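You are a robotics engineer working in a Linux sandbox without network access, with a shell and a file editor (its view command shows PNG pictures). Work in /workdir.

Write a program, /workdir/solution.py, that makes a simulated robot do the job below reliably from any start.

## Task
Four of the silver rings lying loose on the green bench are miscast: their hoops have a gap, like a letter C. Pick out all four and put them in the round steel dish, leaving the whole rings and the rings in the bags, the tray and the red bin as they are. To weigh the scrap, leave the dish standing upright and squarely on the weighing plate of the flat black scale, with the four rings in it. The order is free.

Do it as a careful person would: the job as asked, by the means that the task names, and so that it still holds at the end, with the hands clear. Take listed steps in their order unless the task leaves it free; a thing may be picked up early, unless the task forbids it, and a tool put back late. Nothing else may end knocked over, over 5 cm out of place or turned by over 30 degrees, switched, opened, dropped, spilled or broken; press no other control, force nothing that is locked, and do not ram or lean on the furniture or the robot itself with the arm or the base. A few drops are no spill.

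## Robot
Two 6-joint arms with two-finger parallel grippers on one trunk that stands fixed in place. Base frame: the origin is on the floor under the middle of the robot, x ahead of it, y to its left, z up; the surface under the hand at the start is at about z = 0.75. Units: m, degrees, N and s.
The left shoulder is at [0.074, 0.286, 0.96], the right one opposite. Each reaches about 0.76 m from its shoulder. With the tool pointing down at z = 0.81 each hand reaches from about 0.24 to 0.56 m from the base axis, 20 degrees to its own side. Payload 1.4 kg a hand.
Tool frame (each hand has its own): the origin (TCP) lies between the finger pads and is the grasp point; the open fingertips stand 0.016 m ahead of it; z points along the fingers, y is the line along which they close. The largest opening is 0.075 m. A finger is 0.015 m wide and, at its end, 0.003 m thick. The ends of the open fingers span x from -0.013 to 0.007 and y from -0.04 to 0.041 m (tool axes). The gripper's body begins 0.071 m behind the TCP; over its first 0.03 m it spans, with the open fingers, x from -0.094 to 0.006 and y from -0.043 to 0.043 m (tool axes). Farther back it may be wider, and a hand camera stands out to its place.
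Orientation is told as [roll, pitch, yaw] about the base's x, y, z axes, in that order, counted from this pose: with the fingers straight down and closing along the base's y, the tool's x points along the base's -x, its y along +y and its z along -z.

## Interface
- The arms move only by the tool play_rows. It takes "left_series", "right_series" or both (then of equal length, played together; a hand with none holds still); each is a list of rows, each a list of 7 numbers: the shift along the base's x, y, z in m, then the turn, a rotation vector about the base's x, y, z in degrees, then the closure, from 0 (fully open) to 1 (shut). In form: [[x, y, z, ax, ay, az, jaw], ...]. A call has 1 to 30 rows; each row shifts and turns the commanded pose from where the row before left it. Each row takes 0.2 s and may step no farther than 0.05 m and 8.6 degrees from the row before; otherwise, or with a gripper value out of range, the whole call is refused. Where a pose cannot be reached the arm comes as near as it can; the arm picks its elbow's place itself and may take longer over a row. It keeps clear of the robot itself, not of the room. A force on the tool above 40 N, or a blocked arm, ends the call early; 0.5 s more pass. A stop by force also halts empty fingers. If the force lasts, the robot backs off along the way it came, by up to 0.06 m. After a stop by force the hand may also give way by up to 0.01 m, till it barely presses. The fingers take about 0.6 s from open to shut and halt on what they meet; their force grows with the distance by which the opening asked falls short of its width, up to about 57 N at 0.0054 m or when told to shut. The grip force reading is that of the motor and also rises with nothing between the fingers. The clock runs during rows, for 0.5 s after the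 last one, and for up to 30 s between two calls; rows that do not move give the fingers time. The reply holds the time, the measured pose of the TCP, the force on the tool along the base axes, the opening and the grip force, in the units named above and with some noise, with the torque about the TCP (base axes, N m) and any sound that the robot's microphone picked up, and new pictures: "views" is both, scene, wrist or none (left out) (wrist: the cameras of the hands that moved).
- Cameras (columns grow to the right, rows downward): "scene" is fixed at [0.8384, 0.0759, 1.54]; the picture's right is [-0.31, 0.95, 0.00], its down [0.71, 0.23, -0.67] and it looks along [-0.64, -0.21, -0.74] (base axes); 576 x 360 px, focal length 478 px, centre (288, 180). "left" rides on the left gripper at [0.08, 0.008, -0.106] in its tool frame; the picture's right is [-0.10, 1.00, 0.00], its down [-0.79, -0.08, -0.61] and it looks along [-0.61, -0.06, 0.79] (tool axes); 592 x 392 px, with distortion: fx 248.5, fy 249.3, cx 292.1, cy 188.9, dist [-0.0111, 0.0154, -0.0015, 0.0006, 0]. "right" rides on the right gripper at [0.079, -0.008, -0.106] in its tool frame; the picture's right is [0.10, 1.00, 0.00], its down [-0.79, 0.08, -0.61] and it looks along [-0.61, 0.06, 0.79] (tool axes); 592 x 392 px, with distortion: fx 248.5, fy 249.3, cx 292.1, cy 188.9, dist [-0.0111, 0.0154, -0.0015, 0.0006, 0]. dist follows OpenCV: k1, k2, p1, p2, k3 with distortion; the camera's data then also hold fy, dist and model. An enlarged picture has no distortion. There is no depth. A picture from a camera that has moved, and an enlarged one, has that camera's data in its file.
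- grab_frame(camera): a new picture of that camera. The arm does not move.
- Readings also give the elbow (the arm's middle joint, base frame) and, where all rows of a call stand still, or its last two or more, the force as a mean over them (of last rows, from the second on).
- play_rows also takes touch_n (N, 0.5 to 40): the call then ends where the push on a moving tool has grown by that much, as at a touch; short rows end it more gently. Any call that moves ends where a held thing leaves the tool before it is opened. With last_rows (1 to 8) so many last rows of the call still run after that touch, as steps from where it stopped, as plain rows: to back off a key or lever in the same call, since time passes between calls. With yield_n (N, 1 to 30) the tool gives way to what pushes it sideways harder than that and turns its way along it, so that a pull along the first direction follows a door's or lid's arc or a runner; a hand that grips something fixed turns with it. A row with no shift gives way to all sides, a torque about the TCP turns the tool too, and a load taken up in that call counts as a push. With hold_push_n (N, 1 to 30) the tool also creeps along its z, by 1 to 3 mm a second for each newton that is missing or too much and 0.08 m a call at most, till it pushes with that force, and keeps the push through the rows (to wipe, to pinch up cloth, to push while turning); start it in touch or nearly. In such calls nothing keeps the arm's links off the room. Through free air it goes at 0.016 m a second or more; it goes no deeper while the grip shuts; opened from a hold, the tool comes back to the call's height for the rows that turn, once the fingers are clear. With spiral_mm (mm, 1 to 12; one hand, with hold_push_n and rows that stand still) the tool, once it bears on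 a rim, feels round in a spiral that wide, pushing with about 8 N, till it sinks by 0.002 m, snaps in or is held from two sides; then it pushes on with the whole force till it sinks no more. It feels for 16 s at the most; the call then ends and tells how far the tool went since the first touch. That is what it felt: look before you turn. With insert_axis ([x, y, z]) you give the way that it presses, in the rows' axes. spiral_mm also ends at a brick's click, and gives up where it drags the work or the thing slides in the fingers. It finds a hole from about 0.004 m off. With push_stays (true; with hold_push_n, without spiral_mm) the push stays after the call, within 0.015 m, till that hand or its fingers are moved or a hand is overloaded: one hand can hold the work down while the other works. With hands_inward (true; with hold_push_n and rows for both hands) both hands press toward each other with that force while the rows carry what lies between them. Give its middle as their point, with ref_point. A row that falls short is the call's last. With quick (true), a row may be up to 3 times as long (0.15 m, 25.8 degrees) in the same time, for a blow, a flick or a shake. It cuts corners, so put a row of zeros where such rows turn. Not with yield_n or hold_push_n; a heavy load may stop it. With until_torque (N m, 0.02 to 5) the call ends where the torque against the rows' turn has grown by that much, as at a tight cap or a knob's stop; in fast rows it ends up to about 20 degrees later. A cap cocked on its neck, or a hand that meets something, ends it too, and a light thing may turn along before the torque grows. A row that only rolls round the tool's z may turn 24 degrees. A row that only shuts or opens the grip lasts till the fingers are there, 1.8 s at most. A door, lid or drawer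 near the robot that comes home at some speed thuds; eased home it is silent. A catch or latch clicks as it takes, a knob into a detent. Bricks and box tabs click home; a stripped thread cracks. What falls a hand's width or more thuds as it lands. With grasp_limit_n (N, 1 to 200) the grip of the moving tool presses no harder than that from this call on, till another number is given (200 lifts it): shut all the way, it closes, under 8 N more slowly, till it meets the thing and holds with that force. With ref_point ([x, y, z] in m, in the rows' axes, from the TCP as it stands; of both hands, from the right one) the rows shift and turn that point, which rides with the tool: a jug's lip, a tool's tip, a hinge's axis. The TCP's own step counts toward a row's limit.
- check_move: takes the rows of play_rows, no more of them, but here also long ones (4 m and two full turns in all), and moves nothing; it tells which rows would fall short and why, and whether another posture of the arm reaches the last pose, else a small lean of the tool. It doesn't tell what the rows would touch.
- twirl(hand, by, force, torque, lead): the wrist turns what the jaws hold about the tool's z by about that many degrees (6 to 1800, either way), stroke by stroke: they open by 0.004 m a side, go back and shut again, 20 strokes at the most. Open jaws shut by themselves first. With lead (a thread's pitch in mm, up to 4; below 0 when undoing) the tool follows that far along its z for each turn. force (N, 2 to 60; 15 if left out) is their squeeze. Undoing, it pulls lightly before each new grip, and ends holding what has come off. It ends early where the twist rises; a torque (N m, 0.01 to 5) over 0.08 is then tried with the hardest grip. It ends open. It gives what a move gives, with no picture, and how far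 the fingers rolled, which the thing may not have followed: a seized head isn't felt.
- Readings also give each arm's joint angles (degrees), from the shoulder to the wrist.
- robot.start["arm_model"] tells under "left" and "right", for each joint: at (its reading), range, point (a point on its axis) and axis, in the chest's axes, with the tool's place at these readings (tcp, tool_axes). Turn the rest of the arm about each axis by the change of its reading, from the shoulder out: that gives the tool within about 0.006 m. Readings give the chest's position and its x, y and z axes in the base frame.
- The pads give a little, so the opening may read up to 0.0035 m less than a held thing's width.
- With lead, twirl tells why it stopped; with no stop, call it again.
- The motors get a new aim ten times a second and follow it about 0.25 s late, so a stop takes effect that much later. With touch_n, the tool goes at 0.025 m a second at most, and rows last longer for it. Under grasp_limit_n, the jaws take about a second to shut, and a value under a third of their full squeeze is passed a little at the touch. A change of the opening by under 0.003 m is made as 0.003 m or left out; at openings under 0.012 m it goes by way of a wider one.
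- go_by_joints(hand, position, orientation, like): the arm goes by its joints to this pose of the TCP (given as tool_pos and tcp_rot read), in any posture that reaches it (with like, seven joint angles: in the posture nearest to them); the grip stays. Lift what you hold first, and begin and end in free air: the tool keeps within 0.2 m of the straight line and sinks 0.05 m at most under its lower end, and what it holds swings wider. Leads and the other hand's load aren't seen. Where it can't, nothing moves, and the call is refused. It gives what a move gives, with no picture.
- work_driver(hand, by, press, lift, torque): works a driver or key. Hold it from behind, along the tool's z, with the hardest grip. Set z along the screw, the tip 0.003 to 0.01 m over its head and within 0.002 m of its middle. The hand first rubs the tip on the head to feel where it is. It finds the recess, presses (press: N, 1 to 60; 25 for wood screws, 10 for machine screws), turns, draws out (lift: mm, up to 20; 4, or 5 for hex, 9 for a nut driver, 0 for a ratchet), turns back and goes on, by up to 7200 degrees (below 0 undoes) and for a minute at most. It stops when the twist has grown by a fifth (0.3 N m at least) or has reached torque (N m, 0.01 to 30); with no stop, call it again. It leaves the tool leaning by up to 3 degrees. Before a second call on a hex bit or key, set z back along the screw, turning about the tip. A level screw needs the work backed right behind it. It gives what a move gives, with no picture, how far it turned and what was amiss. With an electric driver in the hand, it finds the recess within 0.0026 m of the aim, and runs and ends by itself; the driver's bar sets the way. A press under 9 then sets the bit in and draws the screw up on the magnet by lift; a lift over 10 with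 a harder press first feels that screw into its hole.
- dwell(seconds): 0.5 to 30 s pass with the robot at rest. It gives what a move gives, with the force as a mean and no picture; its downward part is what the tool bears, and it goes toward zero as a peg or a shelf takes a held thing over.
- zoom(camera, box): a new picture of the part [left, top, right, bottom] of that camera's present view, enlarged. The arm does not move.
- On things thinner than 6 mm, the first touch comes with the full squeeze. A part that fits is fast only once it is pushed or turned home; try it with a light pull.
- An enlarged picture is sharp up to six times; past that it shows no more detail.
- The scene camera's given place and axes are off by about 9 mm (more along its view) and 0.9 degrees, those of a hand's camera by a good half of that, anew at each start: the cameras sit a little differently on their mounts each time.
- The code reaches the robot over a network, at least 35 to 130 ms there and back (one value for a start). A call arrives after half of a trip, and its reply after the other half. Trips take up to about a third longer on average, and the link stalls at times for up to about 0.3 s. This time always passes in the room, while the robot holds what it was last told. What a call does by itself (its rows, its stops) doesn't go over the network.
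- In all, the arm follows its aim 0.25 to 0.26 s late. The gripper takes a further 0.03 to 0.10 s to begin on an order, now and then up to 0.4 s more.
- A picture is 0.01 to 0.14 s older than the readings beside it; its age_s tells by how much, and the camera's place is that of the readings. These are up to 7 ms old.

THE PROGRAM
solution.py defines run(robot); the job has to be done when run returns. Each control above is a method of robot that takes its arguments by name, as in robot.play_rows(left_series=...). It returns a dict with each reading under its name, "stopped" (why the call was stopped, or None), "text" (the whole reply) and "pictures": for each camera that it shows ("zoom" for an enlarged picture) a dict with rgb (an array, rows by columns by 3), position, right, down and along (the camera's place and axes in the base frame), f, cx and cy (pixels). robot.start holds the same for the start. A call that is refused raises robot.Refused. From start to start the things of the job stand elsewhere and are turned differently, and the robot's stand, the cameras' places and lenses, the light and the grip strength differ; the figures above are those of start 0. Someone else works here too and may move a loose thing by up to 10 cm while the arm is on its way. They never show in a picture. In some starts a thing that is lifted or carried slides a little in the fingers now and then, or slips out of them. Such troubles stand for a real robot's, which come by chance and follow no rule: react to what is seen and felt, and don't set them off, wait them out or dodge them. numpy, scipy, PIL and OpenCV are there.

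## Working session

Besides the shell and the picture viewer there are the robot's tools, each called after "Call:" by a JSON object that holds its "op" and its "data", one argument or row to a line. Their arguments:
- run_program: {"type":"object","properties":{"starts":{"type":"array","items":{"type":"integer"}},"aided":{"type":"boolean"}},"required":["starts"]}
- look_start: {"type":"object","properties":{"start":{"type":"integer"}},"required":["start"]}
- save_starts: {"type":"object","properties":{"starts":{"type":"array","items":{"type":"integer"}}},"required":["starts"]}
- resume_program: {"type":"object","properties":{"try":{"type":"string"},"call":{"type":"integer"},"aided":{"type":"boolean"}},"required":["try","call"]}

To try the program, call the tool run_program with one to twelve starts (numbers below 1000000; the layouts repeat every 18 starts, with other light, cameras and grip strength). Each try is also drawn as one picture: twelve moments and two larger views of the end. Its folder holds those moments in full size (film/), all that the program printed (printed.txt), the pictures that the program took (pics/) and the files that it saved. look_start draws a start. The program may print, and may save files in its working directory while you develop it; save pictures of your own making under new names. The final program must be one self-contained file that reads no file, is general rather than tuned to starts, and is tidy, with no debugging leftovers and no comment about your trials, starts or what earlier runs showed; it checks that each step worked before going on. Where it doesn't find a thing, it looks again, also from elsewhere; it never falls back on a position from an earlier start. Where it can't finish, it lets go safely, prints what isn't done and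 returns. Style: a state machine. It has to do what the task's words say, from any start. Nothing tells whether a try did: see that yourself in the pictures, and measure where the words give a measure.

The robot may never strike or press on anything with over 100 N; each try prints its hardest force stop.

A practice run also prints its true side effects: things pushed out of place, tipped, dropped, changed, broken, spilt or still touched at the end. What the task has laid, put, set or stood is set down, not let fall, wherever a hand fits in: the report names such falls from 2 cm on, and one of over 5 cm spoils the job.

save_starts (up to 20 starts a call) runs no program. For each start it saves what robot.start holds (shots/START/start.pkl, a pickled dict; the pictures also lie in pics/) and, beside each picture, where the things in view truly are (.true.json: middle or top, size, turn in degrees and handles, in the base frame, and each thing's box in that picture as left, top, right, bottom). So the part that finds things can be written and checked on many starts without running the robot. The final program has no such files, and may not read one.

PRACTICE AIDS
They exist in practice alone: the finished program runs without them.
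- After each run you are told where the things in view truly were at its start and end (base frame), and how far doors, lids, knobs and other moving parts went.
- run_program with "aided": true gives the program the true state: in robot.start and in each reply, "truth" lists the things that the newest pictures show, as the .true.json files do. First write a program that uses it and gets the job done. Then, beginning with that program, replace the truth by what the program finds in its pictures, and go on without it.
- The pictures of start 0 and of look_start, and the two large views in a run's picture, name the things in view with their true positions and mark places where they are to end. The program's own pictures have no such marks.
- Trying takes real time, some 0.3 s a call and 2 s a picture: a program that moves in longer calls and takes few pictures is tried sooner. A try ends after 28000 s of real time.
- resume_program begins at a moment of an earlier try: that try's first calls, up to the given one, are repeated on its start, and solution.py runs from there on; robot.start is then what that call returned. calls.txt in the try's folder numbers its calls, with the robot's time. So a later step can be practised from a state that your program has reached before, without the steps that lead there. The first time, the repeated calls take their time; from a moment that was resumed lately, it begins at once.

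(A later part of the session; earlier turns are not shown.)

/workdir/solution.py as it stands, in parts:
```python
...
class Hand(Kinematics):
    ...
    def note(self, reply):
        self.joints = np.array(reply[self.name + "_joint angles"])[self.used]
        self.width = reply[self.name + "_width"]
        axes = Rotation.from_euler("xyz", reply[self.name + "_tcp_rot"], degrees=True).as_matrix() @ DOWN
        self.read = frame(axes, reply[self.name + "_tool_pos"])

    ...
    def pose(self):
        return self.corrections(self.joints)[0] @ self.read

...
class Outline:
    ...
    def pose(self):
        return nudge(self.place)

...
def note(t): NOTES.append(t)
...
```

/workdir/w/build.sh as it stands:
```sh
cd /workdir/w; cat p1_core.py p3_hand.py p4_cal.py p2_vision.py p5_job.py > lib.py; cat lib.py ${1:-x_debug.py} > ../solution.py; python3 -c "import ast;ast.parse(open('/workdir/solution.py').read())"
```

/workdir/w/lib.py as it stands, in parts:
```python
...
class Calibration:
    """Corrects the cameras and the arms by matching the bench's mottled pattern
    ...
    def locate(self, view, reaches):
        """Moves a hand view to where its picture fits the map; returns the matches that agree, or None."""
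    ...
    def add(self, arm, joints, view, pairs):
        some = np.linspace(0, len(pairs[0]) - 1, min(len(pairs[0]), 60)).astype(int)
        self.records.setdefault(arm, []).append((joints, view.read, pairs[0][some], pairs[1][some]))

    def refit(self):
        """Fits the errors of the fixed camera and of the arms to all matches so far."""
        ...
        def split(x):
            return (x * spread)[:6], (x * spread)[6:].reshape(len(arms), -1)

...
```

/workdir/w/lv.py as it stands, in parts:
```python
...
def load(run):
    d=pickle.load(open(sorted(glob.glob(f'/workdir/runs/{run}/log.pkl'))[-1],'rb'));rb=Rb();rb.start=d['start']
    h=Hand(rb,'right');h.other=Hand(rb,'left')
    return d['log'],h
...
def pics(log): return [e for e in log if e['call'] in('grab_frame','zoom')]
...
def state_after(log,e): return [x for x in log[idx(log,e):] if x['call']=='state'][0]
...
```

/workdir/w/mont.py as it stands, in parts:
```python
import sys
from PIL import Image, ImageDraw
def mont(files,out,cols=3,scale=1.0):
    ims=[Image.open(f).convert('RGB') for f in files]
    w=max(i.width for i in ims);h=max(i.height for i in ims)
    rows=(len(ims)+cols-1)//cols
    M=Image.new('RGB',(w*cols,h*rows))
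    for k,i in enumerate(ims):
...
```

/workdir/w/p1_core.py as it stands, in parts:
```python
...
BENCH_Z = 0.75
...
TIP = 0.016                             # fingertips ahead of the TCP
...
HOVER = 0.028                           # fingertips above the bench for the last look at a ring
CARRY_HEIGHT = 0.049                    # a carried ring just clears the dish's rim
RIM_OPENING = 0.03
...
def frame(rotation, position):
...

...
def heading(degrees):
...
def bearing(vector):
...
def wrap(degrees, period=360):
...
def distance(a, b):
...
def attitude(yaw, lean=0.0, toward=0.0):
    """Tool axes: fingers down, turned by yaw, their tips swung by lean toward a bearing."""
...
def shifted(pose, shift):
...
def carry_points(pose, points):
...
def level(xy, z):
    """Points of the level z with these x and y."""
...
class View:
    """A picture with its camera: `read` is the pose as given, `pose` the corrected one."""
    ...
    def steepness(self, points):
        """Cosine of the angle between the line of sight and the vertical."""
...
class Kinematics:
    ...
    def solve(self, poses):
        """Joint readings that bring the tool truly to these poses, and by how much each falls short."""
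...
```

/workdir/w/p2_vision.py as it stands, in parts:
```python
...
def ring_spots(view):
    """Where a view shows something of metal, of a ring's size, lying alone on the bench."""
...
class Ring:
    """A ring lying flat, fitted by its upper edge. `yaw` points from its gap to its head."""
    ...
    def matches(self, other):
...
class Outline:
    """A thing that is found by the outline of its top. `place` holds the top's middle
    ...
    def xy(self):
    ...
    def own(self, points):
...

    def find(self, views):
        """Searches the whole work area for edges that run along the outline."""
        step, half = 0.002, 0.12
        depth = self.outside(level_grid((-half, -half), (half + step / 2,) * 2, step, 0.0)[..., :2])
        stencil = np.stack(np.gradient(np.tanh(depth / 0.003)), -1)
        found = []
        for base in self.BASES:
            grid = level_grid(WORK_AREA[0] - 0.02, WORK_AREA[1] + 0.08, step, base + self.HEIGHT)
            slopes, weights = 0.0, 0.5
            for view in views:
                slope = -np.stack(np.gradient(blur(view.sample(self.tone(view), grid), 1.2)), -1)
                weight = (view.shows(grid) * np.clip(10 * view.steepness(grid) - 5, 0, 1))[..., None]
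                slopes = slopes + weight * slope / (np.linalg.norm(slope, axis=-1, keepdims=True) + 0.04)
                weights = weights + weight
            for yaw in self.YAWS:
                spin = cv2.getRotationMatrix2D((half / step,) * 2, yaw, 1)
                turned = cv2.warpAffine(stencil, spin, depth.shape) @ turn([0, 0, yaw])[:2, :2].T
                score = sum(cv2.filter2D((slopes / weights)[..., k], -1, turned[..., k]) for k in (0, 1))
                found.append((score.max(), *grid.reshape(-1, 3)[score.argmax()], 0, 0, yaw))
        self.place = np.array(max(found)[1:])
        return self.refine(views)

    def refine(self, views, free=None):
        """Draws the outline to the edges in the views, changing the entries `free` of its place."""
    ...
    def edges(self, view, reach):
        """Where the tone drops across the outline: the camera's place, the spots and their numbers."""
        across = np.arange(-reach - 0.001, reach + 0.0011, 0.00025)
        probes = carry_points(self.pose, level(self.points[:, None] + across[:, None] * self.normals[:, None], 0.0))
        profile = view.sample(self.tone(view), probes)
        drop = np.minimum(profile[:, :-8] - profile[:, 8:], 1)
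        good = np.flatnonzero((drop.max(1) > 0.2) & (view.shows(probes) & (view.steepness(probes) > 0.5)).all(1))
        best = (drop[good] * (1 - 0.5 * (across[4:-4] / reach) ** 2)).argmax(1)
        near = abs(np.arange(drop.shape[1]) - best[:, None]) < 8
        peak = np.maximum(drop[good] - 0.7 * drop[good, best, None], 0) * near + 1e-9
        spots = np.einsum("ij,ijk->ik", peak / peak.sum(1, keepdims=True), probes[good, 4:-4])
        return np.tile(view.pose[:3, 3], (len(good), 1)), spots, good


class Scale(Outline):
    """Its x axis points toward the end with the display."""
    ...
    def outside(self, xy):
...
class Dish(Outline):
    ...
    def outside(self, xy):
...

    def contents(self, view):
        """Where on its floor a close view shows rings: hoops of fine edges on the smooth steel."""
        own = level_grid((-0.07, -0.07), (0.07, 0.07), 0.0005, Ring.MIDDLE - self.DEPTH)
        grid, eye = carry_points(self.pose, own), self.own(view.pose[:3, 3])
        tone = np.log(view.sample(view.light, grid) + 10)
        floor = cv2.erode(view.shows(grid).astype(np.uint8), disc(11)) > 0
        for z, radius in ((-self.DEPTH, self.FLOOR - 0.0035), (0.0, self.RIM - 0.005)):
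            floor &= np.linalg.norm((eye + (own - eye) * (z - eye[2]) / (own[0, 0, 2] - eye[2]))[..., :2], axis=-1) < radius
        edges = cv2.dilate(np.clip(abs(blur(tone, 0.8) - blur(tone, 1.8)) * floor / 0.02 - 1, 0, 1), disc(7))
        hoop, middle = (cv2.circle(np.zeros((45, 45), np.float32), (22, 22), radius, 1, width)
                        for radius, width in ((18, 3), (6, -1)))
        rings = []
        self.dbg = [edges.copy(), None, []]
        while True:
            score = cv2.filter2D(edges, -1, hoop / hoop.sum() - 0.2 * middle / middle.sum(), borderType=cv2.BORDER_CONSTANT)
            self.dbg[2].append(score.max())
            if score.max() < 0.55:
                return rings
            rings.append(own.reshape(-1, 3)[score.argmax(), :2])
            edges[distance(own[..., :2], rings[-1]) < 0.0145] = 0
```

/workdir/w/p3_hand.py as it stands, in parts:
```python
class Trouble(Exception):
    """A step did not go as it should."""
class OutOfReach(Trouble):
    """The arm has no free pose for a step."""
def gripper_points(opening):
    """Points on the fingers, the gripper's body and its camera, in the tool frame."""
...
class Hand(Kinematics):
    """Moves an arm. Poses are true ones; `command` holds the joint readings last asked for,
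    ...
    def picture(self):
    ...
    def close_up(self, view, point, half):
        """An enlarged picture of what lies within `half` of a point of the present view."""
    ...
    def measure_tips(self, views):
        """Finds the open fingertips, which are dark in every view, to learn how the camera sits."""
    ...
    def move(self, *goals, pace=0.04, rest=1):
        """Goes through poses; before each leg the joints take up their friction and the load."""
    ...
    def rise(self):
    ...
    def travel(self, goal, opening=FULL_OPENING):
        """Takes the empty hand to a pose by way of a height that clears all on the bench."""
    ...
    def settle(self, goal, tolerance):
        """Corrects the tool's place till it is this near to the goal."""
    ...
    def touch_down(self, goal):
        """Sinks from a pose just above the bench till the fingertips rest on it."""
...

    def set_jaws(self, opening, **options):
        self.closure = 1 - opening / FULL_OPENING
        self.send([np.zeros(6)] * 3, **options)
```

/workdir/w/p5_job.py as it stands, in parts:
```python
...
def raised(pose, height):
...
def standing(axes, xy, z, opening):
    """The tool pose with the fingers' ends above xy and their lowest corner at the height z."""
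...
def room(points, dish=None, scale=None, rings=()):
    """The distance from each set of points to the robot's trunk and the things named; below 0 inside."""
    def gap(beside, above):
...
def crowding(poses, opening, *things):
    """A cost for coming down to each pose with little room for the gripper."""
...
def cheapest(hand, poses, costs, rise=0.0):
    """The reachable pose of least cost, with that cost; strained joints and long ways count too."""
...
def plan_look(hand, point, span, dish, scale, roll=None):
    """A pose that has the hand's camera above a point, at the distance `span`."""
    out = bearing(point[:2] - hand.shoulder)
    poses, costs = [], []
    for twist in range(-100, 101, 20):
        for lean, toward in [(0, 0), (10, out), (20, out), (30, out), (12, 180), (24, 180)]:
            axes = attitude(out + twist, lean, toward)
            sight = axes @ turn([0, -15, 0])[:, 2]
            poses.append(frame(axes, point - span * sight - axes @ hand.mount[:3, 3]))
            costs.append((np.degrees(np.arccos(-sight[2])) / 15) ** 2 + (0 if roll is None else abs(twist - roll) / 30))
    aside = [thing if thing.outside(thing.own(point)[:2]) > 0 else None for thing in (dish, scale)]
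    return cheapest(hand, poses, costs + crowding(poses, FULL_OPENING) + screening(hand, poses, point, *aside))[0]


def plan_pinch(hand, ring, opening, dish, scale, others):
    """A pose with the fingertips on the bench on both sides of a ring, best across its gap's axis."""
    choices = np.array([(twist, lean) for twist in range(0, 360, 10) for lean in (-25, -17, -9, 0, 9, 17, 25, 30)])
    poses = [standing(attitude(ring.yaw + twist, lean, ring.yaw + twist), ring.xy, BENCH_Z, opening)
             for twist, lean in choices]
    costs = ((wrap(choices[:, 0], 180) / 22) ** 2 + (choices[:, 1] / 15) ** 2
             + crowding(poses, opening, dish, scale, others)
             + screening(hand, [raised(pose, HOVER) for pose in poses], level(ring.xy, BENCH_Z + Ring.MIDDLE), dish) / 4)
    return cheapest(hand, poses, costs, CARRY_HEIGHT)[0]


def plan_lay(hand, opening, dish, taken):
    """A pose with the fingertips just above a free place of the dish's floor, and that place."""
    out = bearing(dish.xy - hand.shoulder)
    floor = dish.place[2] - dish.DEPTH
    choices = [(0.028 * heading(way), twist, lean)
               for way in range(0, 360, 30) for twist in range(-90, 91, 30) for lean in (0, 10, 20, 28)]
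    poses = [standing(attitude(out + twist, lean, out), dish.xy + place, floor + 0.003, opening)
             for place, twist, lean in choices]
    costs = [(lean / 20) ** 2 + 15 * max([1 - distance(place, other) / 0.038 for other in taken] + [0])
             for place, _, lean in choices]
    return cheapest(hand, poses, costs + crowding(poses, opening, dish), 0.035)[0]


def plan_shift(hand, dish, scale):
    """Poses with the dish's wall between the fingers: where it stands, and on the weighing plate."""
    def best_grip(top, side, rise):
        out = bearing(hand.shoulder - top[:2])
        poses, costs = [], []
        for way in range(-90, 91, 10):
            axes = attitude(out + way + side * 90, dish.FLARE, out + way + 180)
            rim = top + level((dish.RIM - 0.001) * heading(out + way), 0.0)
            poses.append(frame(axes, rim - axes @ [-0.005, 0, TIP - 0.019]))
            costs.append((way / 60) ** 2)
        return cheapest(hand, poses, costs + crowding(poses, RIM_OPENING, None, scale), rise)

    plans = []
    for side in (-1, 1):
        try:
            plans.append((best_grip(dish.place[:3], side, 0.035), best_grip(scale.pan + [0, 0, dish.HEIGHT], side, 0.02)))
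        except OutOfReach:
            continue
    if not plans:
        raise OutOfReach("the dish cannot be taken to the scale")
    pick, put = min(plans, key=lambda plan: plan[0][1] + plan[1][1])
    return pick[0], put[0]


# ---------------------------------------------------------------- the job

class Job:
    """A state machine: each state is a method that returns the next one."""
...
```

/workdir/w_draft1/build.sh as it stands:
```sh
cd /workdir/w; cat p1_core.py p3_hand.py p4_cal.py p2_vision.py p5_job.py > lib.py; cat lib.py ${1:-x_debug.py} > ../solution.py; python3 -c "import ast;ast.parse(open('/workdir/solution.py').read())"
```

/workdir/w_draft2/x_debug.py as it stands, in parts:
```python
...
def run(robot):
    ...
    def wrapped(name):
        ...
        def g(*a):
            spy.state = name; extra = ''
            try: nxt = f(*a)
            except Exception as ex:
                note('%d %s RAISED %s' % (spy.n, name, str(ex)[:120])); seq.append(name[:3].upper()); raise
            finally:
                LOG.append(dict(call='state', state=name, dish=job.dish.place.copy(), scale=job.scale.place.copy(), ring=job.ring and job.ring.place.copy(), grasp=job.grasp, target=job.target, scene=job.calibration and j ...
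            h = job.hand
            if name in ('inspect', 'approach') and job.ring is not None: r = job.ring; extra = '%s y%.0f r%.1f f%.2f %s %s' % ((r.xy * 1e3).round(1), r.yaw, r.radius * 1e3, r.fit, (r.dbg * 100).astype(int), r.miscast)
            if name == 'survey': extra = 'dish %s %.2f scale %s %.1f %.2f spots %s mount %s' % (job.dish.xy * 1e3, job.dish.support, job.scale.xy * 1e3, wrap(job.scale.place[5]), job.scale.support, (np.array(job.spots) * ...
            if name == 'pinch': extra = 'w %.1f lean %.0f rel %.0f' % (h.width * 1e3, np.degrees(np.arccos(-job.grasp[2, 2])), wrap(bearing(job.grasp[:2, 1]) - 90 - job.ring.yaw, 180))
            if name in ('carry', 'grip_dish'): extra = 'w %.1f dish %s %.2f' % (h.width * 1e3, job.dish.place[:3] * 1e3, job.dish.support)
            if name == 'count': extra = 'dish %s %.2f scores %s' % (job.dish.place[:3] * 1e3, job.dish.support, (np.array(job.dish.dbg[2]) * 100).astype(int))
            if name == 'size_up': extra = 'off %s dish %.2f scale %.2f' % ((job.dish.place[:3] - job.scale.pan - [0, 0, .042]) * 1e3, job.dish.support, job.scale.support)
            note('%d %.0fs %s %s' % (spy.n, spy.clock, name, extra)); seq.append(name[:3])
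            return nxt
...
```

```bash
cd /workdir/w; cp ../solution.py ../sol_010.py; python3 - <<'E'
from lv import *
log,h=load('010_start101')
rows=[e for e in log if e.get('n')==113][0]['kw']['right_series']
open('/workdir/solution.py','w').write('''
import numpy as np
ROWS=%r
def run(robot):
    def show(r,k):
        T=r.get('truth') or []
        d=[t for t in T if 'dish' in t['name']]
        rings=[np.round(np.array(t['centre'])*1e3).astype(int).tolist() for t in T if t['name'].startswith('misc')]
        print(k,r['clock'],r['right_tool_pos'],r['right_ft_force'],r['right_width'],r['right_grip_force'],d and {a:b for a,b in d[0].items() if a not in('name','size','box')},rings,r.get('heard',''))
    for k in range(0,30,5):
        show(robot.play_rows(right_series=ROWS[k:k+5],views='scene'),k+5)
'''%[[round(v,6) for v in r] for r in rows])
print(np.array(rows)[:,:3]*1e3)
for run in ['010_start10%d'%i for i in range(10)]:
    log,h=load(run)
    M=[e for e in log if e['call']=='play_rows' and e['state']=='set_down'][:3];s=state_after(log,M[0]);out=[]
    for e in M:
        h.error=e['error'];h.note(e['reply']);out.append((h.pose[2,3]-s['target'][2,3])*1e3)
    print(run,np.array(out),[e['reply']['right_ft_force'][2] for e in M])
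E
```

```text
[[-0.8  0.8 -6.6]
 [ 0.2  0.6  0. ]
 [ 0.7  1.8  0.1]
 [ 1.2  3.   0.1]
 [ 1.6  4.1  0.1]
 [ 1.9  5.3  0.1]
 [ 2.2  6.4  0.2]
 [ 2.4  7.5  0.2]
 [ 2.5  8.6  0.2]
 [ 2.5  9.6  0.3]
 [ 2.4 10.5  0.3]
 [ 2.2 11.4  0.3]
 [ 2.  12.2  0.3]
 [ 1.6 12.8  0.3]
 [ 1.2 13.4  0.3]
 [ 0.7 13.8  0.3]
 [ 0.2 14.1  0.4]
 [-0.4 14.2  0.4]
 [-0.9 14.2  0.4]
 [-1.4 14.   0.3]
 [-1.9 13.7  0.3]
 [-2.4 13.2  0.3]
 [-2.7 12.6  0.3]
 [-3.  11.9  0.3]
 [-3.1 11.1  0.3]
 [-3.2 10.1  0.3]
 [-3.1  9.1  0.2]
 [-3.   8.   0.2]
 [-2.7  6.9  0.2]
 [-2.3  5.7  0.1]]
010_start100 [9.9 8.3 9. ] [0.6, 2.4, -0.2]
010_start101 [13.7 12.4  0.8] [6.1, 9.2, 4.2]
010_start102 [4.6 2.8 2.9] [0.5, 1.1, 1.3]
010_start103 [5.5 3.8 3.5] [0.7, 2.3, 2.0]
010_start104 [5.5 3.  1.7] [-1.0, 1.6, 1.0]
010_start105 [5.4 2.6 3.2] [-0.9, 2.2, 0.7]
010_start106 [4.9 2.5 3.3] [-1.8, 1.8, -1.1]
010_start107 [5.2 3.2 2.3] [-0.7, 0.9, 0.5]
010_start108 [6.3 4.5 2.9] [0.6, 2.8, 1.6]
010_start109 [7.5 4.9 3.1] [0.3, 2.4, 2.2]
```

Call:
{"op": "resume_program", "data": {
  "try": "010_start101",
  "call": 112,
  "aided": true
}}

```text
start 101: the program ran to its end; ended at 262 s after 6 calls; force stops 0; side effects: weighing dish is still touched; picture: runs/011_start101/film.png
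truly, at the start (base frame, m): miscast open ring middle [0.39, -0.038, 0.754], turned 53.0 degrees; steel weighing dish middle [0.482, -0.179, 0.771], turned -176.0 degrees; miscast open ring middle [0.326, -0.057, 0.754], turned 38.0 degrees; miscast open ring middle [0.246, 0.025, 0.754], turned 60.0 degrees; miscast open ring middle [0.28, -0.047, 0.754], turned -140.0 degrees; bench scale pan top [0.462, 0.13, 0.768], turned 90.0 degrees; slim ring middle [0.39, -0.249, 0.752], turned 90.0 degrees; bench scale middle [0.48, 0.13, 0.759], turned 90.0 degrees; small signet ring middle [0.568, -0.383, 0.755], turned -38.0 degrees; slim ring middle [0.586, -0.369, 0.756], turned -109.0 degrees; slim ring middle [0.556, -0.411, 0.752], turned 112.0 degrees; small signet ring middle [0.598, -0.365, 0.753], turned 124.0 degrees; small signet ring middle [0.597, -0.373, 0.762], turned -27.0 degrees; faceted band ring middle [0.564, 0.261, 0.759], turned -20.0 degrees; small signet ring middle [0.594, -0.39, 0.756], turned -161.0 degrees; small signet ring middle [0.608, -0.373, 0.756], turned 107.0 degrees
truly, at the end (base frame, m): miscast open ring middle [0.647, 0.131, 0.754], turned -175.0 degrees; steel weighing dish middle [0.485, 0.107, 0.801], turned -153.0 degrees; miscast open ring middle [0.622, 0.11, 0.754], turned 174.0 degrees; miscast open ring middle [0.492, 0.16, 0.791], turned 77.0 degrees; miscast open ring middle [0.584, 0.074, 0.776], turned 42.0 degrees; bench scale pan top [0.462, 0.13, 0.768], turned 90.0 degrees; bench scale middle [0.48, 0.13, 0.759], turned 90.0 degrees; small signet ring middle [0.637, 0.075, 0.753], turned -45.0 degrees; small signet ring middle [0.652, 0.1, 0.753], turned -68.0 degrees; faceted band ring middle [0.564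, 0.261, 0.759], turned -20.0 degrees; faceted band ring middle [0.672, 0.015, 0.753], turned -10.0 degrees; inspection lamp plug middle [0.237, 0.57, 0.812], turned 90.0 degrees; faceted band ring middle [0.582, 0.28, 0.759], turned -42.0 degrees; faceted band ring middle [0.573, 0.291, 0.763], turned 12.0 degrees; faceted band ring middle [0.601, 0.271, 0.761], turned 128.0 degrees; faceted band ring middle [0.571, 0.297, 0.767], turned -58.0 degrees
truly, parts that move: bench scale tare button slides from 0 (shut) to 2 (open) mm: -0 at the start, -0 to -0 on the way, -0 at the end
5 254.0 [0.4155, -0.1931, 0.8297] [-3.0, -1.9, -2.6] 0.0024 55.7 {'centre': [0.483, -0.17, 0.803], 'yaw': -175.0, 'tilt': 2, 'foot_top_z': [0.78, 0.827]} [[507, -168, 800], [482, -143, 800], [454, -168, 802], [485, -200, 801]] 
10 255.7 [0.4285, -0.1555, 0.8314] [-5.4, -3.3, -3.2] 0.0024 55.8 {'centre': [0.494, -0.128, 0.805], 'yaw': -170.0, 'tilt': 2, 'foot_top_z': [0.782, 0.828]} [[518, -124, 802], [492, -101, 802], [465, -129, 803], [499, -157, 802]] 
15 257.3 [0.4391, -0.0976, 0.8332] [-4.1, -4.3, -2.2] 0.0024 55.5 {'centre': [0.502, -0.064, 0.806], 'yaw': -164.0, 'tilt': 2, 'foot_top_z': [0.783, 0.829]} [[525, -58, 803], [496, -38, 803], [473, -68, 804], [509, -93, 803]] 
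20 258.9 [0.4452, -0.0309, 0.8412] [-5.5, -5.0, -2.4] 0.0024 55.1 {'centre': [0.516, -0.001, 0.798], 'yaw': -161.0, 'tilt': 11, 'foot_top_z': [0.764, 0.833]} [[647, 131, 754], [622, 110, 754], [546, 48, 808], [564, 38, 830]] 
25 260.5 [0.4388, -0.0126, 0.8448] [-5.0, -12.4, 2.8] 0.0019 56.0 {'centre': [0.51, 0.008, 0.797], 'yaw': -162.0, 'tilt': 19, 'foot_top_z': [0.75, 0.844]} [[647, 131, 754], [622, 110, 754], [530, 57, 786], [584, 74, 776]] 
30 262.1 [0.4183, 0.0701, 0.8462] [-2.7, -3.7, -0.6] 0.0019 56.1 {'centre': [0.485, 0.106, 0.802], 'yaw': -153.0, 'tilt': 19, 'foot_top_z': [0.756, 0.847]} [[647, 131, 754], [622, 110, 754], [493, 158, 791], [584, 74, 776]]
```

```bash
cd /workdir; python3 - <<'E'
s=open('solution.py').read()
s=s[:s.index('    for k in range(0,30,5)')]+'''    show(robot.play_rows(right_series=ROWS[:15],views='scene'),15)
    for k in range(15,19):
        for part in range(2):
            show(robot.play_rows(right_series=[[v/2 for v in ROWS[k][:6]]+[1.0]],views='scene'),k+.5*part+.5)
'''
s=s.replace("print(k,r['clock'],r['right_tool_pos'],r['right_ft_force'],r['right_width'],r['right_grip_force'],d and {a:b for a,b in d[0].items() if a not in('name','size','box')},","print(k,r['clock'],r['right_tool_pos'],r['right_tcp_rot'],r['right_ft_force'],r['right_width'],r['right_grip_force'],d and [b for a,b in d[0].items() if a not in('name','size','box')],")
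open('solution.py','w').write(s)
E
```

```text
(no output)
```

Call:
{"op": "resume_program", "data": {
  "try": "010_start101",
  "call": 112,
  "aided": true
}}

```text
start 101: the program ran to its end; ended at 263 s after 9 calls; force stops 0; side effects: weighing dish is still touched; picture: runs/012_start101/film.png
truly, at the start (base frame, m): miscast open ring middle [0.39, -0.038, 0.754], turned 53.0 degrees; steel weighing dish middle [0.482, -0.179, 0.771], turned -176.0 degrees; miscast open ring middle [0.326, -0.057, 0.754], turned 38.0 degrees; miscast open ring middle [0.246, 0.025, 0.754], turned 60.0 degrees; miscast open ring middle [0.28, -0.047, 0.754], turned -140.0 degrees; bench scale pan top [0.462, 0.13, 0.768], turned 90.0 degrees; slim ring middle [0.39, -0.249, 0.752], turned 90.0 degrees; bench scale middle [0.48, 0.13, 0.759], turned 90.0 degrees; small signet ring middle [0.568, -0.383, 0.755], turned -38.0 degrees; slim ring middle [0.586, -0.369, 0.756], turned -109.0 degrees; slim ring middle [0.556, -0.411, 0.752], turned 112.0 degrees; small signet ring middle [0.598, -0.365, 0.753], turned 124.0 degrees; small signet ring middle [0.597, -0.373, 0.762], turned -27.0 degrees; faceted band ring middle [0.564, 0.261, 0.759], turned -20.0 degrees; small signet ring middle [0.594, -0.39, 0.756], turned -161.0 degrees; small signet ring middle [0.608, -0.373, 0.756], turned 107.0 degrees
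truly, at the end (base frame, m): miscast open ring middle [0.532, 0.015, 0.798], turned 61.0 degrees; steel weighing dish middle [0.499, -0.005, 0.802], turned -158.0 degrees; miscast open ring middle [0.54, 0.03, 0.802], turned 130.0 degrees; miscast open ring middle [0.488, -0.001, 0.8], turned 53.0 degrees; miscast open ring middle [0.524, -0.019, 0.799], turned -127.0 degrees; bench scale pan top [0.462, 0.13, 0.768], turned 90.0 degrees; bench scale middle [0.48, 0.13, 0.759], turned 90.0 degrees; slim ring middle [0.39, -0.249, 0.752], turned 90.0 degrees; small signet ring middle [0.666, -0.087, 0.753], turned 46.0 degrees; small signet ring middle [0.636, 0.076, 0.753], turned -45.0 degrees; faceted band ring middle [0.688, -0.048, 0.755], turned 141.0 degrees; slim ring middle [0.688, -0.029, 0.757], turned -55.0 degrees; domed ring middle [0.691, -0.067, 0.755], turned 47.0 degrees; small signet ring middle [0.687, -0.099, 0.753], turned 21.0 degrees; small signet ring middle [0.651, 0.099, 0.753], turned -69.0 degrees; small signet ring middle [0.696, -0.026, 0.759], turned 25.0 degrees
15 256.0 [0.4393, -0.0971, 0.8322] [-20.3, -1.9, 116.5] [-5.7, -5.2, -3.6] 0.0024 56.3 [[0.502, -0.064, 0.805], -164.0, 2, [0.781, 0.829]] [[525, -58, 801], [496, -38, 802], [473, -68, 803], [510, -93, 802]] 
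15.5 256.8 [0.4405, -0.0913, 0.8337] [-20.7, -1.7, 117.3] [-3.2, -3.2, -2.4] 0.0101 0.7 [[0.495, -0.061, 0.784], -164.0, 20, [0.734, 0.834]] [[521, -53, 771], [493, -33, 776], [472, -63, 789], [505, -89, 782]] 
16.0 257.7 [0.4393, -0.0854, 0.8319] [-20.1, -1.8, 118.1] [-5.5, -5.2, -2.9] 0.0024 56.0 [[0.501, -0.05, 0.802], -162.0, 2, [0.778, 0.826]] [[536, -32, 798], [545, -18, 802], [491, -45, 799], [526, -66, 798]] 
16.5 258.6 [0.4393, -0.0778, 0.832] [-20.3, -1.7, 118.9] [-2.6, -2.6, -1.5] 0.0024 55.6 [[0.501, -0.042, 0.802], -161.0, 2, [0.778, 0.825]] [[535, -24, 797], [545, -9, 802], [491, -37, 799], [526, -57, 798]] 
17.0 259.4 [0.4401, -0.0711, 0.833] [-20.4, -1.8, 119.6] [-0.8, -2.3, -0.2] 0.0024 55.7 [[0.501, -0.035, 0.803], -161.0, 2, [0.779, 0.827]] [[536, -16, 799], [545, -2, 803], [491, -30, 800], [526, -50, 799]] 
17.5 260.2 [0.4406, -0.0641, 0.8337] [-20.5, -1.9, 120.2] [-5.2, -3.8, -2.3] 0.0024 56.5 [[0.501, -0.027, 0.804], -160.0, 2, [0.78, 0.827]] [[535, -8, 799], [544, 7, 804], [491, -22, 801], [526, -42, 800]] 
18.0 261.1 [0.4407, -0.0581, 0.8336] [-20.5, -1.9, 120.9] [-0.3, -1.7, -2.7] 0.0024 56.0 [[0.501, -0.021, 0.803], -159.0, 2, [0.779, 0.827]] [[535, -1, 799], [544, 13, 804], [491, -16, 801], [527, -35, 800]] 
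18.5 261.9 [0.4397, -0.0499, 0.8337] [-20.6, -1.9, 121.7] [-4.5, -4.1, -2.5] 0.0024 56.1 [[0.5, -0.012, 0.803], -158.0, 2, [0.78, 0.827]] [[534, 8, 799], [542, 23, 804], [489, -7, 801], [525, -26, 800]] 
19.0 262.7 [0.4394, -0.0439, 0.8334] [-20.2, -1.9, 122.6] [-0.7, -1.4, -3.5] 0.0024 56.3 [[0.499, -0.005, 0.802], -158.0, 2, [0.778, 0.826]] [[532, 15, 798], [540, 30, 802], [488, -1, 800], [524, -19, 799]]
```

```bash
cd /workdir/w; sh build.sh; cat t18.py | head -40; grep -h carry ../runs/010_start104/notes.txt ../runs/010_start109/notes.txt
```

```text
from lv import *
import time
log,h=load('007_start0');h.error=log[-2]['error'] if 'error' in log[-2] else h.error
d=Dish();d.place[:2]=[.458,-.232];s=Scale();s.place[:2]=[.43,.08]
def desc(p): return '%s lean %.0f cam %s'%(p[:3,3]*1e3,np.degrees(np.arccos(-p[2,2])),(p@h.mount)[:3,3]*1e3)
class R: pass
for xy in ([.192,-.124],[.176,.114],[.205,.139],[.198,.006],[.35,-.2]):
    t=time.time();print(xy,desc(plan_look(h,level(xy,.756),.22,d,s)),'%.2f'%(time.time()-t))
    for yaw in (0,45,90,135):
        r=R();r.xy=np.array(xy);r.yaw=yaw;t=time.time()
        try:p=plan_pinch(h,r,.036,d,s,[]);print('   ',yaw,desc(p),'rel %.0f'%wrap(bearing(p[:2,1])-90-yaw,180),'%.2f'%(time.time()-t))
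        except Trouble as e: print('   ',yaw,e)
33 96s carry w 19.1 dish [596.1 -79.2 792. ] 0.68
51 135s carry w 17.2 dish [598.9 -79.8 792. ] 0.59
71 181s carry w 22.1 dish [597.  -79.5 792. ] 0.63
91 224s carry w 19.1 dish [597.6 -80.2 792. ] 0.64
33 93s carry w 17.3 dish [ 580.4 -119.5  792. ] 0.50
59 142s carry w 19.2 dish [ 579.2 -121.5  792. ] 0.57
78 184s carry w 22.0 dish [ 579.8 -120.3  792. ] 0.58
100 224s carry w 19.2 dish [ 579.9 -120.4  792. ] 0.71
```

```bash
cd /workdir/w; cat > t29.py <<'E'
from lv import *
import re,lib
log,h=load('010_start100')
L={};cur=None
for l in open('truths.txt'):
    if l.startswith('---'): cur=int(l.split()[1]);L[cur]={'C':[]};continue
    m=re.match(r"\s*\('([^']+)', \(([^)]+)\)\) (.*)",l);n=m.group(1);p=np.array([float(v) for v in m.group(2).split(',')])
    if n.startswith('misc'): L[cur]['C'].append((p[:2],m.group(3)))
    elif n=='bench scale pan': L[cur]['pan']=p[:2]
    elif 'dish' in n: L[cur]['dish']=p[:2]
if __name__=='__main__':
    print(L[0]['C'])
    for lean in (0,10,20,28,35,42,50):
        r=np.arange(.4,.75,.005);ps=[standing(attitude(40,lean,40),h.shoulder+x*heading(40),.785,.03) for x in r]
        ok=(h.solve(ps)[1]<5e-4)&(h.solve([raised(p,.035) for p in ps])[1]<5e-4);print(lean,r[ok].max().round(3),h.solve(ps)[0][np.flatnonzero(ok)[-1]])
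    print(h.low,h.high,h.start if hasattr(h,'start') else '')
    print(h.robot.start['arm_model']['right']['range'])
E
python3 t29.py
```

```text
[(array([ 0.2, -0.1]), '[0.019, 0.02, 0.013] 10.0 14'), (array([0.2, 0.1]), '[0.017, 0.018, 0.013] -27.0 15'), (array([ 0.3, -0.2]), '[0.019, 0.02, 0.013] 73.0 14'), (array([ 0.3, -0.1]), '[0.021, 0.023, 0.013] -152.0 12')]
0 0.47 [40.  66.4 42.9 70.7 90.   0. ]
10 0.52 [40.  68.9 36.9 64.2 90.   0. ]
20 0.565 [40.  69.2 37.  53.8 90.   0. ]
28 0.6 [40.  69.6 38.1 44.4 90.   0. ]
35 0.63 [40.  70.5 38.7 35.7 90.   0. ]
42 0.66 [40.  72.6 37.8 27.5 90.   0. ]
50 0.69 [40.  74.8 38.3 16.9 90.   0. ]
[-145.  -85.   36.  -85.    5. -115.] [170. 115. 172.  85. 175. 115.] 
[[-148.0, 173.0], [-88.0, 118.0], [0.0, 0.0], [2.0, 175.0], [-88.0, 88.0], [2.0, 178.0], [-118.0, 118.0]]
```

```bash
cd /workdir/w; python3 - <<'E'
def sub(f,a,b):
    s=open(f).read();assert s.count(a)==1,(f,a,s.count(a));open(f,'w').write(s.replace(a,b))
s=open('p5_job.py').read()
head=s[:s.index('def plan_lay(')]
rest='''def plan_lay(hand, opening, dish, taken):
    """A pose with the fingertips just above a free place of the dish's floor."""
    out = bearing(dish.xy - hand.shoulder)
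    floor = dish.place[2] - dish.DEPTH
    choices = [(0.028 * heading(way), twist, lean)
               for way in range(0, 360, 30) for twist in range(-90, 91, 30) for lean in (0, 10, 20, 28, 35, 42)]
    poses = [standing(attitude(out + twist, lean, out), dish.xy + place, floor + 0.003, opening)
             for place, twist, lean in choices]
    costs = [(lean / 20) ** 2 * (1 + abs(twist) / 90) + 15 * max([1 - distance(place, other) / 0.038 for other in taken] + [0])
             for place, twist, lean in choices]
    return cheapest(hand, poses, costs + crowding(poses, opening, dish), dish.DEPTH + CLEARANCE)[0]


def plan_shift(hand, dish, scale):
    """Poses with the dish's wall between the fingers: where it stands, and on the weighing plate."""
    def best_grip(top, side, rise):
        out = bearing(hand.shoulder - top[:2, 3])
        poses, costs = [], []
        for way in range(-90, 91, 10):
            axes = attitude(out + way + side * 90, dish.FLARE, out + way + 180)
            rim = level((dish.RIM - 0.001) * heading(out + way), 0.0)
            poses.append(top @ frame(axes, rim - axes @ [-0.005, 0, TIP - 0.019]))
            costs.append((way / 60) ** 2)
        return cheapest(hand, poses, costs + crowding(poses, RIM_OPENING, None, scale), rise)

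    plans, weighing = [], frame(np.eye(3), scale.pan + [0, 0, dish.HEIGHT])
    for side in (-1, 1):
        try:
            plans.append((best_grip(dish.pose, side, 0.035), best_grip(weighing, side, 0.02)))
        except OutOfReach:
            continue
    if not plans:
        raise OutOfReach("the dish cannot be taken to the scale")
    pick, put = min(plans, key=lambda plan: plan[0][1] + plan[1][1])
    return pick[0], put[0]


# ---------------------------------------------------------------- the job

class Job:
    """A state machine: each state is a method that returns the next one.
    The dish goes onto the scale while it is empty, so that nothing can spill from it."""

    RINGS = 4
    MOST_TROUBLES, MOST_SEARCHES, MOST_SHIFTS = 14, 3, 6
    CENTRED = 0.006
    ROLLS = (None, None, 60, -60)       # the side from which a ring is inspected, search by search
    # For the right hand; position, then yaw, lean and the lean's bearing.
    PARK = ([0.24, -0.36, 0.99], (0, 0, 0))
    SURVEY = (([0.27, -0.19, 0.93], (0, 14, 180)), ([0.26, 0.02, 0.91], (0, 20, 140)), ([0.27, -0.02, 0.88], (80, 0, 0)),
              ([0.36, -0.16, 0.87], (100, 15, 200)), ([0.39, 0.04, 0.95], (5, 17, 45)), ([0.41, -0.15, 0.95], (-20, 0, 0)))

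    def __init__(self, robot):
        self.robot = robot
        self.hand, self.idle = Hand(robot, "right"), Hand(robot, "left")
        self.calibration, self.dish, self.scale = None, Dish(), Scale()
        self.spots, self.passed, self.laid = [], [], []     # places to inspect, inspected, taken in the dish
        self.way = []                                       # the poses through which a held thing has come
        self.ring = self.grasp = self.target = None
        self.weighed = False
        self.released = self.searches = self.shifts = self.troubles = 0

    def run(self):
        state = self.map_bench
        while state:
            try:
                state = state()
            except (Trouble, self.robot.Refused) as trouble:
                print(f"{state.__name__}: {trouble}")
                self.troubles += 1
                if self.troubles > self.MOST_TROUBLES:
                    state = self.finish
                else:
                    state = self.change_hands if isinstance(trouble, OutOfReach) else self.recover

    # ------------------------------------------------------------ looking

    def post(self, hand, position, angles):
        side = 1 if hand.name == "right" else -1
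        return frame(attitude(*np.multiply(angles, [side, 1, side])), np.multiply(position, [1, side, 1]))

    def scene(self):
        view = View(self.robot.grab_frame(camera="scene")["pictures"]["scene"])
        if self.calibration:
            view.pose = self.calibration.scene.pose
        return view

    def calibrate(self, view, joints, reaches):
        pairs = self.calibration.locate(self.hand.place(view, joints), reaches)
        if pairs:
            self.calibration.add(self.hand, joints, view, pairs)
            self.calibration.refit()
        self.hand.place(view, joints)
        return bool(pairs)

    def look(self):
        view = self.hand.picture()
        self.calibrate(view, self.hand.joints, (8,))
        self.note_spots(view)
        return view

    def look_at(self, point, span, roll=None):
        self.hand.travel(plan_look(self.hand, point, span, self.dish, self.scale, roll))
        return self.look()

    def note_spots(self, view):
        for spot in ring_spots(view):
            if (all(distance(spot, known) > 0.02 for known in self.spots + self.passed)
                    and min(self.dish.beside(spot), self.scale.beside(spot)) > 0):
                self.spots.append(spot)

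    def forget(self, spot):
        self.spots = [other for other in self.spots if distance(other, spot) > 0.02]

    def ring_near(self, view, xy):
        return Ring(self.hand.close_up(view, level(xy, BENCH_Z + Ring.MIDDLE), 0.03), xy)

    def track(self, thing, *views):
        """Makes sure that the dish or the scale is still about where it was, and returns its shift."""
        before = thing.xy
        if thing.refine(views).support < 0.25 or distance(before, thing.xy) > 0.02:
            raise Trouble(f"the {type(thing).__name__.lower()} is not where it was")
        return level(thing.xy - before, 0.0)

    # ------------------------------------------------------------ holding

    def take(self, force):
        self.hand.set_jaws(0.0, grasp_limit_n=force)
        self.check_hold()
        self.way = [self.grasp]

    def check_hold(self):
        if self.hand.is_empty():
            raise Trouble("nothing is in the fingers")

    def bring(self, goal, pace, tolerance=None):
        """Takes what the hand holds to a pose."""
        self.hand.move(goal, pace=pace, rest=2)
        self.check_hold()
        if tolerance:
            self.hand.settle(goal, tolerance)
        self.way.append(goal)

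    def let_go(self):
        """Takes back what has not got to its place, opens the fingers a little and draws back."""
        hand, way, self.way = self.hand, self.way, []
        if way and not hand.is_empty():
            hand.move(*way[::-1], pace=0.01, rest=2)
        hand.load = 0.0
        if hand.closure == 1:
            hand.set_jaws(hand.width + 0.012)
        hand.rise()

    # ------------------------------------------------------------ states: taking stock

    def map_bench(self):
        for hand in (self.idle, self.hand):
            hand.travel(self.post(hand, *self.PARK))
        self.calibration = self.calibration or Calibration(self.scene())
        return self.survey

    def survey(self):
        """Looks over the bench, each time from somewhat other places."""
        hand, shots = self.hand, []
        offset = 0.03 * (self.searches > 0) * level(heading(120 * self.searches + 90), 0.3)
        self.searches += 1
        poses = np.array([self.post(hand, position + offset, angles) for position, angles in self.SURVEY])
        for pose in poses[hand.solve(poses)[1] < 0.01]:
            hand.travel(pose)
            shots.append((hand.picture(), hand.joints))
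        hand.measure_tips([view for view, _ in shots])
        missed = [shot for shot in shots if not self.calibrate(*shot, (30, 6))]
        missed = [shot for shot in missed if not self.calibrate(*shot, (30, 6))]
        if len(missed) > len(shots) - 3:
            raise Trouble("the bench's pattern is not recognised")
        hand.travel(self.post(hand, *self.PARK))
        views = [hand.place(*shot) for shot in shots] + [self.scene()]
        if min(self.dish.find(views).support, self.scale.find(views).support) < 0.4:
            raise Trouble("the dish or the scale is not found")
        self.spots, self.passed = [], []
        for view in views:
            self.note_spots(view)
        return self.size_up

    def size_up(self):
        """Looks at the scale and sees whether the dish stands on the middle of its plate."""
        dish, scale, self.weighed = self.dish, self.scale, False
        view = self.look_at(scale.place[:3], 0.39)
        self.track(scale, view)
        if distance(dish.xy, scale.pan[:2]) < 0.03:
            self.track(dish, view)
        self.weighed = distance(dish.place[:3], scale.pan + [0, 0, dish.HEIGHT]) < self.CENTRED
        return self.count if self.weighed or self.shifts >= self.MOST_SHIFTS else self.grip_dish

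    def count(self):
        """Counts the rings in the dish; the bench is searched while some are missing."""
        dish = self.dish
        view = self.look_at(dish.place[:3], 0.3)
        self.track(dish, view)
        self.laid = dish.contents(self.hand.close_up(view, dish.place[:3] - [0, 0, 0.02], 0.075))
        if len(self.laid) >= self.RINGS and (self.released >= self.RINGS or not self.spots):
            return self.finish
        if self.spots:
            return self.inspect
        return self.survey if self.searches < self.MOST_SEARCHES else self.finish

    # ------------------------------------------------------------ states: the dish

    def grip_dish(self):
        hand = self.hand
        self.grasp, self.target = plan_shift(hand, self.dish, self.scale)
        hand.travel(raised(self.grasp, 0.035), RIM_OPENING)
        self.grasp = shifted(self.grasp, self.track(self.dish, self.look()))
        for height, tolerance in ((0.025, 0.003), (0.0, 0.0015)):
            hand.move(raised(self.grasp, height), pace=0.012)
            hand.settle(raised(self.grasp, height), tolerance)
        self.take(200)
        return self.shift_dish

    def shift_dish(self):
        hand, dish = self.hand, self.dish
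        self.shifts += 1
        grip = np.linalg.inv(dish.pose) @ self.grasp
        hand.load, hand.load_point = dish.WEIGHT, carry_points(np.linalg.inv(grip), np.array([0, 0, -dish.DEPTH]))
        self.bring(shifted(grip, level(dish.xy, self.scale.pan[2] + dish.HEIGHT + 0.02)), 0.008, 0.003)
        self.bring(shifted(self.target, [0, 0, 0.02]), 0.015, 0.003)
        return self.set_down

    def set_down(self):
        self.bring(self.target, 0.005)
        self.hand.load, self.way = 0.0, []
        self.hand.move(self.target, pace=0.005, rest=2)
        self.let_go()
        self.dish.place = np.r_[self.scale.pan + [0, 0, Dish.HEIGHT], 0, 0, 0]
        return self.size_up

    # ------------------------------------------------------------ states: a ring

    def inspect(self):
        """Looks closely at the nearest thing that may be a ring."""
        if not self.spots:
            return self.size_up
        spot = min(self.spots, key=lambda xy: xy[0])
        try:
            view = self.look_at(level(spot, BENCH_Z + Ring.MIDDLE), 0.22, self.ROLLS[self.searches % len(self.ROLLS)])
        except OutOfReach:
            self.forget(spot)
            self.passed.append(spot)
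            return self.inspect
        self.forget(spot)
        spot = min(ring_spots(view) + [spot], key=lambda xy: distance(xy, spot) or 0.02)
        self.ring = self.ring_near(view, spot)
        if self.ring.miscast:
            return self.approach
        self.passed.append(spot)
        return self.inspect

    def approach(self):
        """Hovers over the ring and makes sure that it is still there and has a gap."""
        hand, ring = self.hand, self.ring
        opening = 2 * ring.radius + 0.018
        self.forget(ring.xy)
        plan_lay(hand, opening, self.dish, self.laid)
        self.grasp = plan_pinch(hand, ring, opening, self.dish, self.scale, self.spots + self.passed)
        hand.travel(raised(self.grasp, HOVER), opening)
        self.ring = self.ring_near(self.look(), ring.xy)
        self.forget(ring.xy)
        if not (self.ring.miscast or self.ring.matches(ring)):
            return self.inspect
        self.grasp = shifted(self.grasp, level(self.ring.xy - ring.xy, 0.0))
        return self.pinch

    def pinch(self):
        hand = self.hand
        for height, tolerance in ((0.018, 0.0025), (0.003, 0.0015)):
            goal = raised(self.grasp, height)
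            hand.move(goal, pace=0.01)
            hand.settle(goal, tolerance)
        hand.touch_down(goal)
        self.take(20)
        return self.carry

    def carry(self):
        """Brings the ring over the dish, a little higher than the rim, and makes sure where the dish is."""
        hand, dish = self.hand, self.dish
        self.bring(raised(self.grasp, dish.place[2] + CLEARANCE - BENCH_Z), 0.015, 0.004)
        self.target = plan_lay(hand, hand.width + 0.012, dish, self.laid)
        self.bring(raised(self.target, dish.DEPTH + CLEARANCE), 0.025)
        self.target = shifted(self.target, self.track(dish, self.look(), self.scene()))
        return self.lay

    def lay(self):
        self.bring(raised(self.target, 0.012), 0.012, 0.003)
        self.bring(self.target, 0.008)
        self.way, self.searches, self.released = [], 0, self.released + 1
        self.laid.append(carry_points(self.target, np.array([0, 0, TIP]))[:2] - self.dish.xy)
        self.let_go()
        return self.size_up if len(self.laid) >= self.RINGS else self.inspect

    # ------------------------------------------------------------ states: trouble and the end

    def recover(self):
        self.let_go()
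        return self.survey if self.calibration else self.map_bench

    def change_hands(self):
        self.let_go()
        self.hand, self.idle = self.idle, self.hand
        self.searches = 0
        return self.map_bench

    def finish(self):
        for step in (self.let_go, lambda: self.hand.travel(self.post(self.hand, *self.PARK))):
            try:
                step()
            except (Trouble, self.robot.Refused) as trouble:
                print(f"finish: {trouble}")
        if len(self.laid) < self.RINGS:
            print(f"Not done: only {len(self.laid)} of the {self.RINGS} miscast rings are seen in the dish.")
        if not self.weighed:
            print("Not done: the dish does not stand squarely on the weighing plate.")
'''
open('p5_job.py','w').write(head+rest)
sub('p5_job.py','cheapest(hand, poses, costs, CARRY_HEIGHT)','cheapest(hand, poses, costs, dish.place[2] + CLEARANCE - BENCH_Z)')
sub('p5_job.py','thing.outside(thing.own(point)[:2]) > 0','thing.beside(point[:2]) > 0')
sub('p1_core.py','''CARRY_HEIGHT = 0.049                    # a carried ring just clears the dish's rim''','''CLEARANCE = 0.012                       # a carried ring above the dish's rim''')
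sub('p3_hand.py','''    def set_jaws(''','''    def is_empty(self):
        return self.width < 0.0012

    def set_jaws(''')
sub('p2_vision.py','''    def find(self, views):
        """Searches the whole''','''    def beside(self, xy):
        """How far a place is outside the outline, seen from above."""
        return self.outside(self.own(level(xy, self.place[2]))[:2])

    def find(self, views):
        """Searches the whole''')
sub('p2_vision.py','''    def contents(self, view):''','''    def find(self, views):
        """The dish stands level on the bench or the scale, unless the views show that it leans."""
        super().find(views).refine(views, [0, 1, 2, 3, 4])
        if np.linalg.norm(self.place[3:]) < 5:
            self.place[2:] = min(self.BASES, key=lambda z: abs(z + self.HEIGHT - self.place[2])) + self.HEIGHT, 0, 0, 0
        return self.refine(views)

    def contents(self, view):''')
sub('p2_vision.py','(view.steepness(probes) > 0.5)).all(1))','(view.steepness(probes) > 0.45)).all(1))')
sub('x_debug.py',"np.arccos(-job.grasp[2, 2])","np.arccos(min(1,-job.grasp[2, 2]))")
sub('x_debug.py',"extra = 'w %.1f dish %s %.2f' % (h.width * 1e3, job.dish.place[:3] * 1e3, job.dish.support)","extra = 'w %.1f dish %s %.2f lean %.0f' % (h.width * 1e3, job.dish.place[:3] * 1e3, job.dish.support, np.degrees(np.arccos(min(1, -job.target[2, 2]))))")
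sub('x_debug.py',"(job.dish.xy * 1e3, job.dish.support, job.scale.xy","(job.dish.place * [1e3, 1e3, 1e3, 1, 1, 1], job.dish.support, job.scale.xy")
E
sh build.sh; cat > t30.py <<'E'
from t29 import *
import time
# dish free fit on logged surveys
for run in sys.argv[1:]:
    log,h=load(run);V=[view(e,h,log) for e in pics(log) if e['state']=='survey'][:7]
    d=Dish();Outline.find(d,V);a=d.place.copy();d.refine(V,[0,1,2,3,4]);print(run,(d.place-a)*[1e3,1e3,1e3,1,1,1],'%.2f'%d.support)
log,h=load('010_start100')
for pan in ([.412,.08],[.412,.13],[.462,.13],[.462,.18],[.512,.13],[.512,.18],[.53,.195]):
    d=Dish();d.place[:3]=[*pan,.81];taken=[];out=[]
    for k in range(4):
        t=time.time();p=plan_lay(h,.034,d,taken);taken.append(carry_points(p,np.array([0,0,TIP]))[:2]-d.xy)
        out.append('%s L%.0f tw%.0f room %.0f'%((taken[-1]*1e3).round(),np.degrees(np.arccos(min(1,-p[2,2]))),wrap(bearing(p[:2,1])-90-bearing(d.xy-h.shoulder)),1e3*room(carry_points(p,gripper_points(.034)),d)))
    print(pan,out,'%.1fs'%(time.time()-t))
E
python3 t30.py 010_start10{0,1,2,3,4,5,6,7,8,9}
```

```text
010_start100 [-0.   0.1 -0.2 -0.4  0.5  0. ] 1.00
010_start101 [ 0.3  0.4 -0.4 -1.   1.2  0. ] 1.00
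010_start102 [ 0.2 -0.3 -0.6  0.3  0.1  0. ] 1.00
010_start103 [-0.  -0.1  0.1  0.3 -0.1  0. ] 1.00
010_start104 [-0.1 -0.1 -0.3 -0.5 -0.   0. ] 1.00
010_start105 [-0.1 -0.1  0.2 -0.1  0.3  0. ] 1.00
010_start106 [ 0.5  0.1 -1.2  0.8  0.3  0. ] 1.00
010_start107 [-0.   0.   0.1 -0.3  0.2  0. ] 1.00
010_start108 [ 0.2  0.3  0.8 -1.4  0.7  0. ] 0.92
010_start109 [ 0.2 -0.2 -1.  -0.8  0.1  0. ] 1.00
[0.412, 0.08] ['[-29.   1.] L0 tw-90 room 15', '[ -0. -28.] L10 tw0 room 16', '[24. 15.] L10 tw-90 room 17', '[ 25. -15.] L10 tw60 room 18'] 0.6s
[0.412, 0.13] ['[-25. -13.] L10 tw-60 room 16', '[ 15. -24.] L10 tw90 room 19', '[-14.  25.] L20 tw-28 room 17', '[25. 14.] L28 tw0 room 22'] 0.6s
[0.462, 0.13] ['[-24. -14.] L20 tw-28 room 16', '[ 15. -24.] L20 tw58 room 22', '[-14.  26.] L20 tw-90 room 25', '[25. 15.] L35 tw0 room 23'] 0.6s
[0.462, 0.18] ['[-14. -24.] L28 tw0 room 15', '[-14.  26.] L28 tw-90 room 20', '[ 26. -14.] L28 tw90 room 18', '[-28.   1.] L35 tw-25 room 15'] 0.8s
[0.512, 0.13] ['[-24. -14.] L28 tw0 room 14', '[ 15. -24.] L28 tw57 room 18', '[-14.  26.] L28 tw-90 room 18', '[25. 15.] L42 tw0 room 22'] 0.7s
[0.512, 0.18] ['[-13. -24.] L35 tw0 room 11', '[-24.  15.] L42 tw-23 room 15', '[ 26. -13.] L35 tw90 room 12', '[15. 26.] L42 tw-90 room 8'] 0.5s
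[0.53, 0.195] ['[-13. -23.] L42 tw0 room 7', '[-27.   1.] L42 tw-23 room 9', '[ 26. -13.] L42 tw90 room 6', '[-13.  26.] L42 tw-90 room 7'] 1.0s
```

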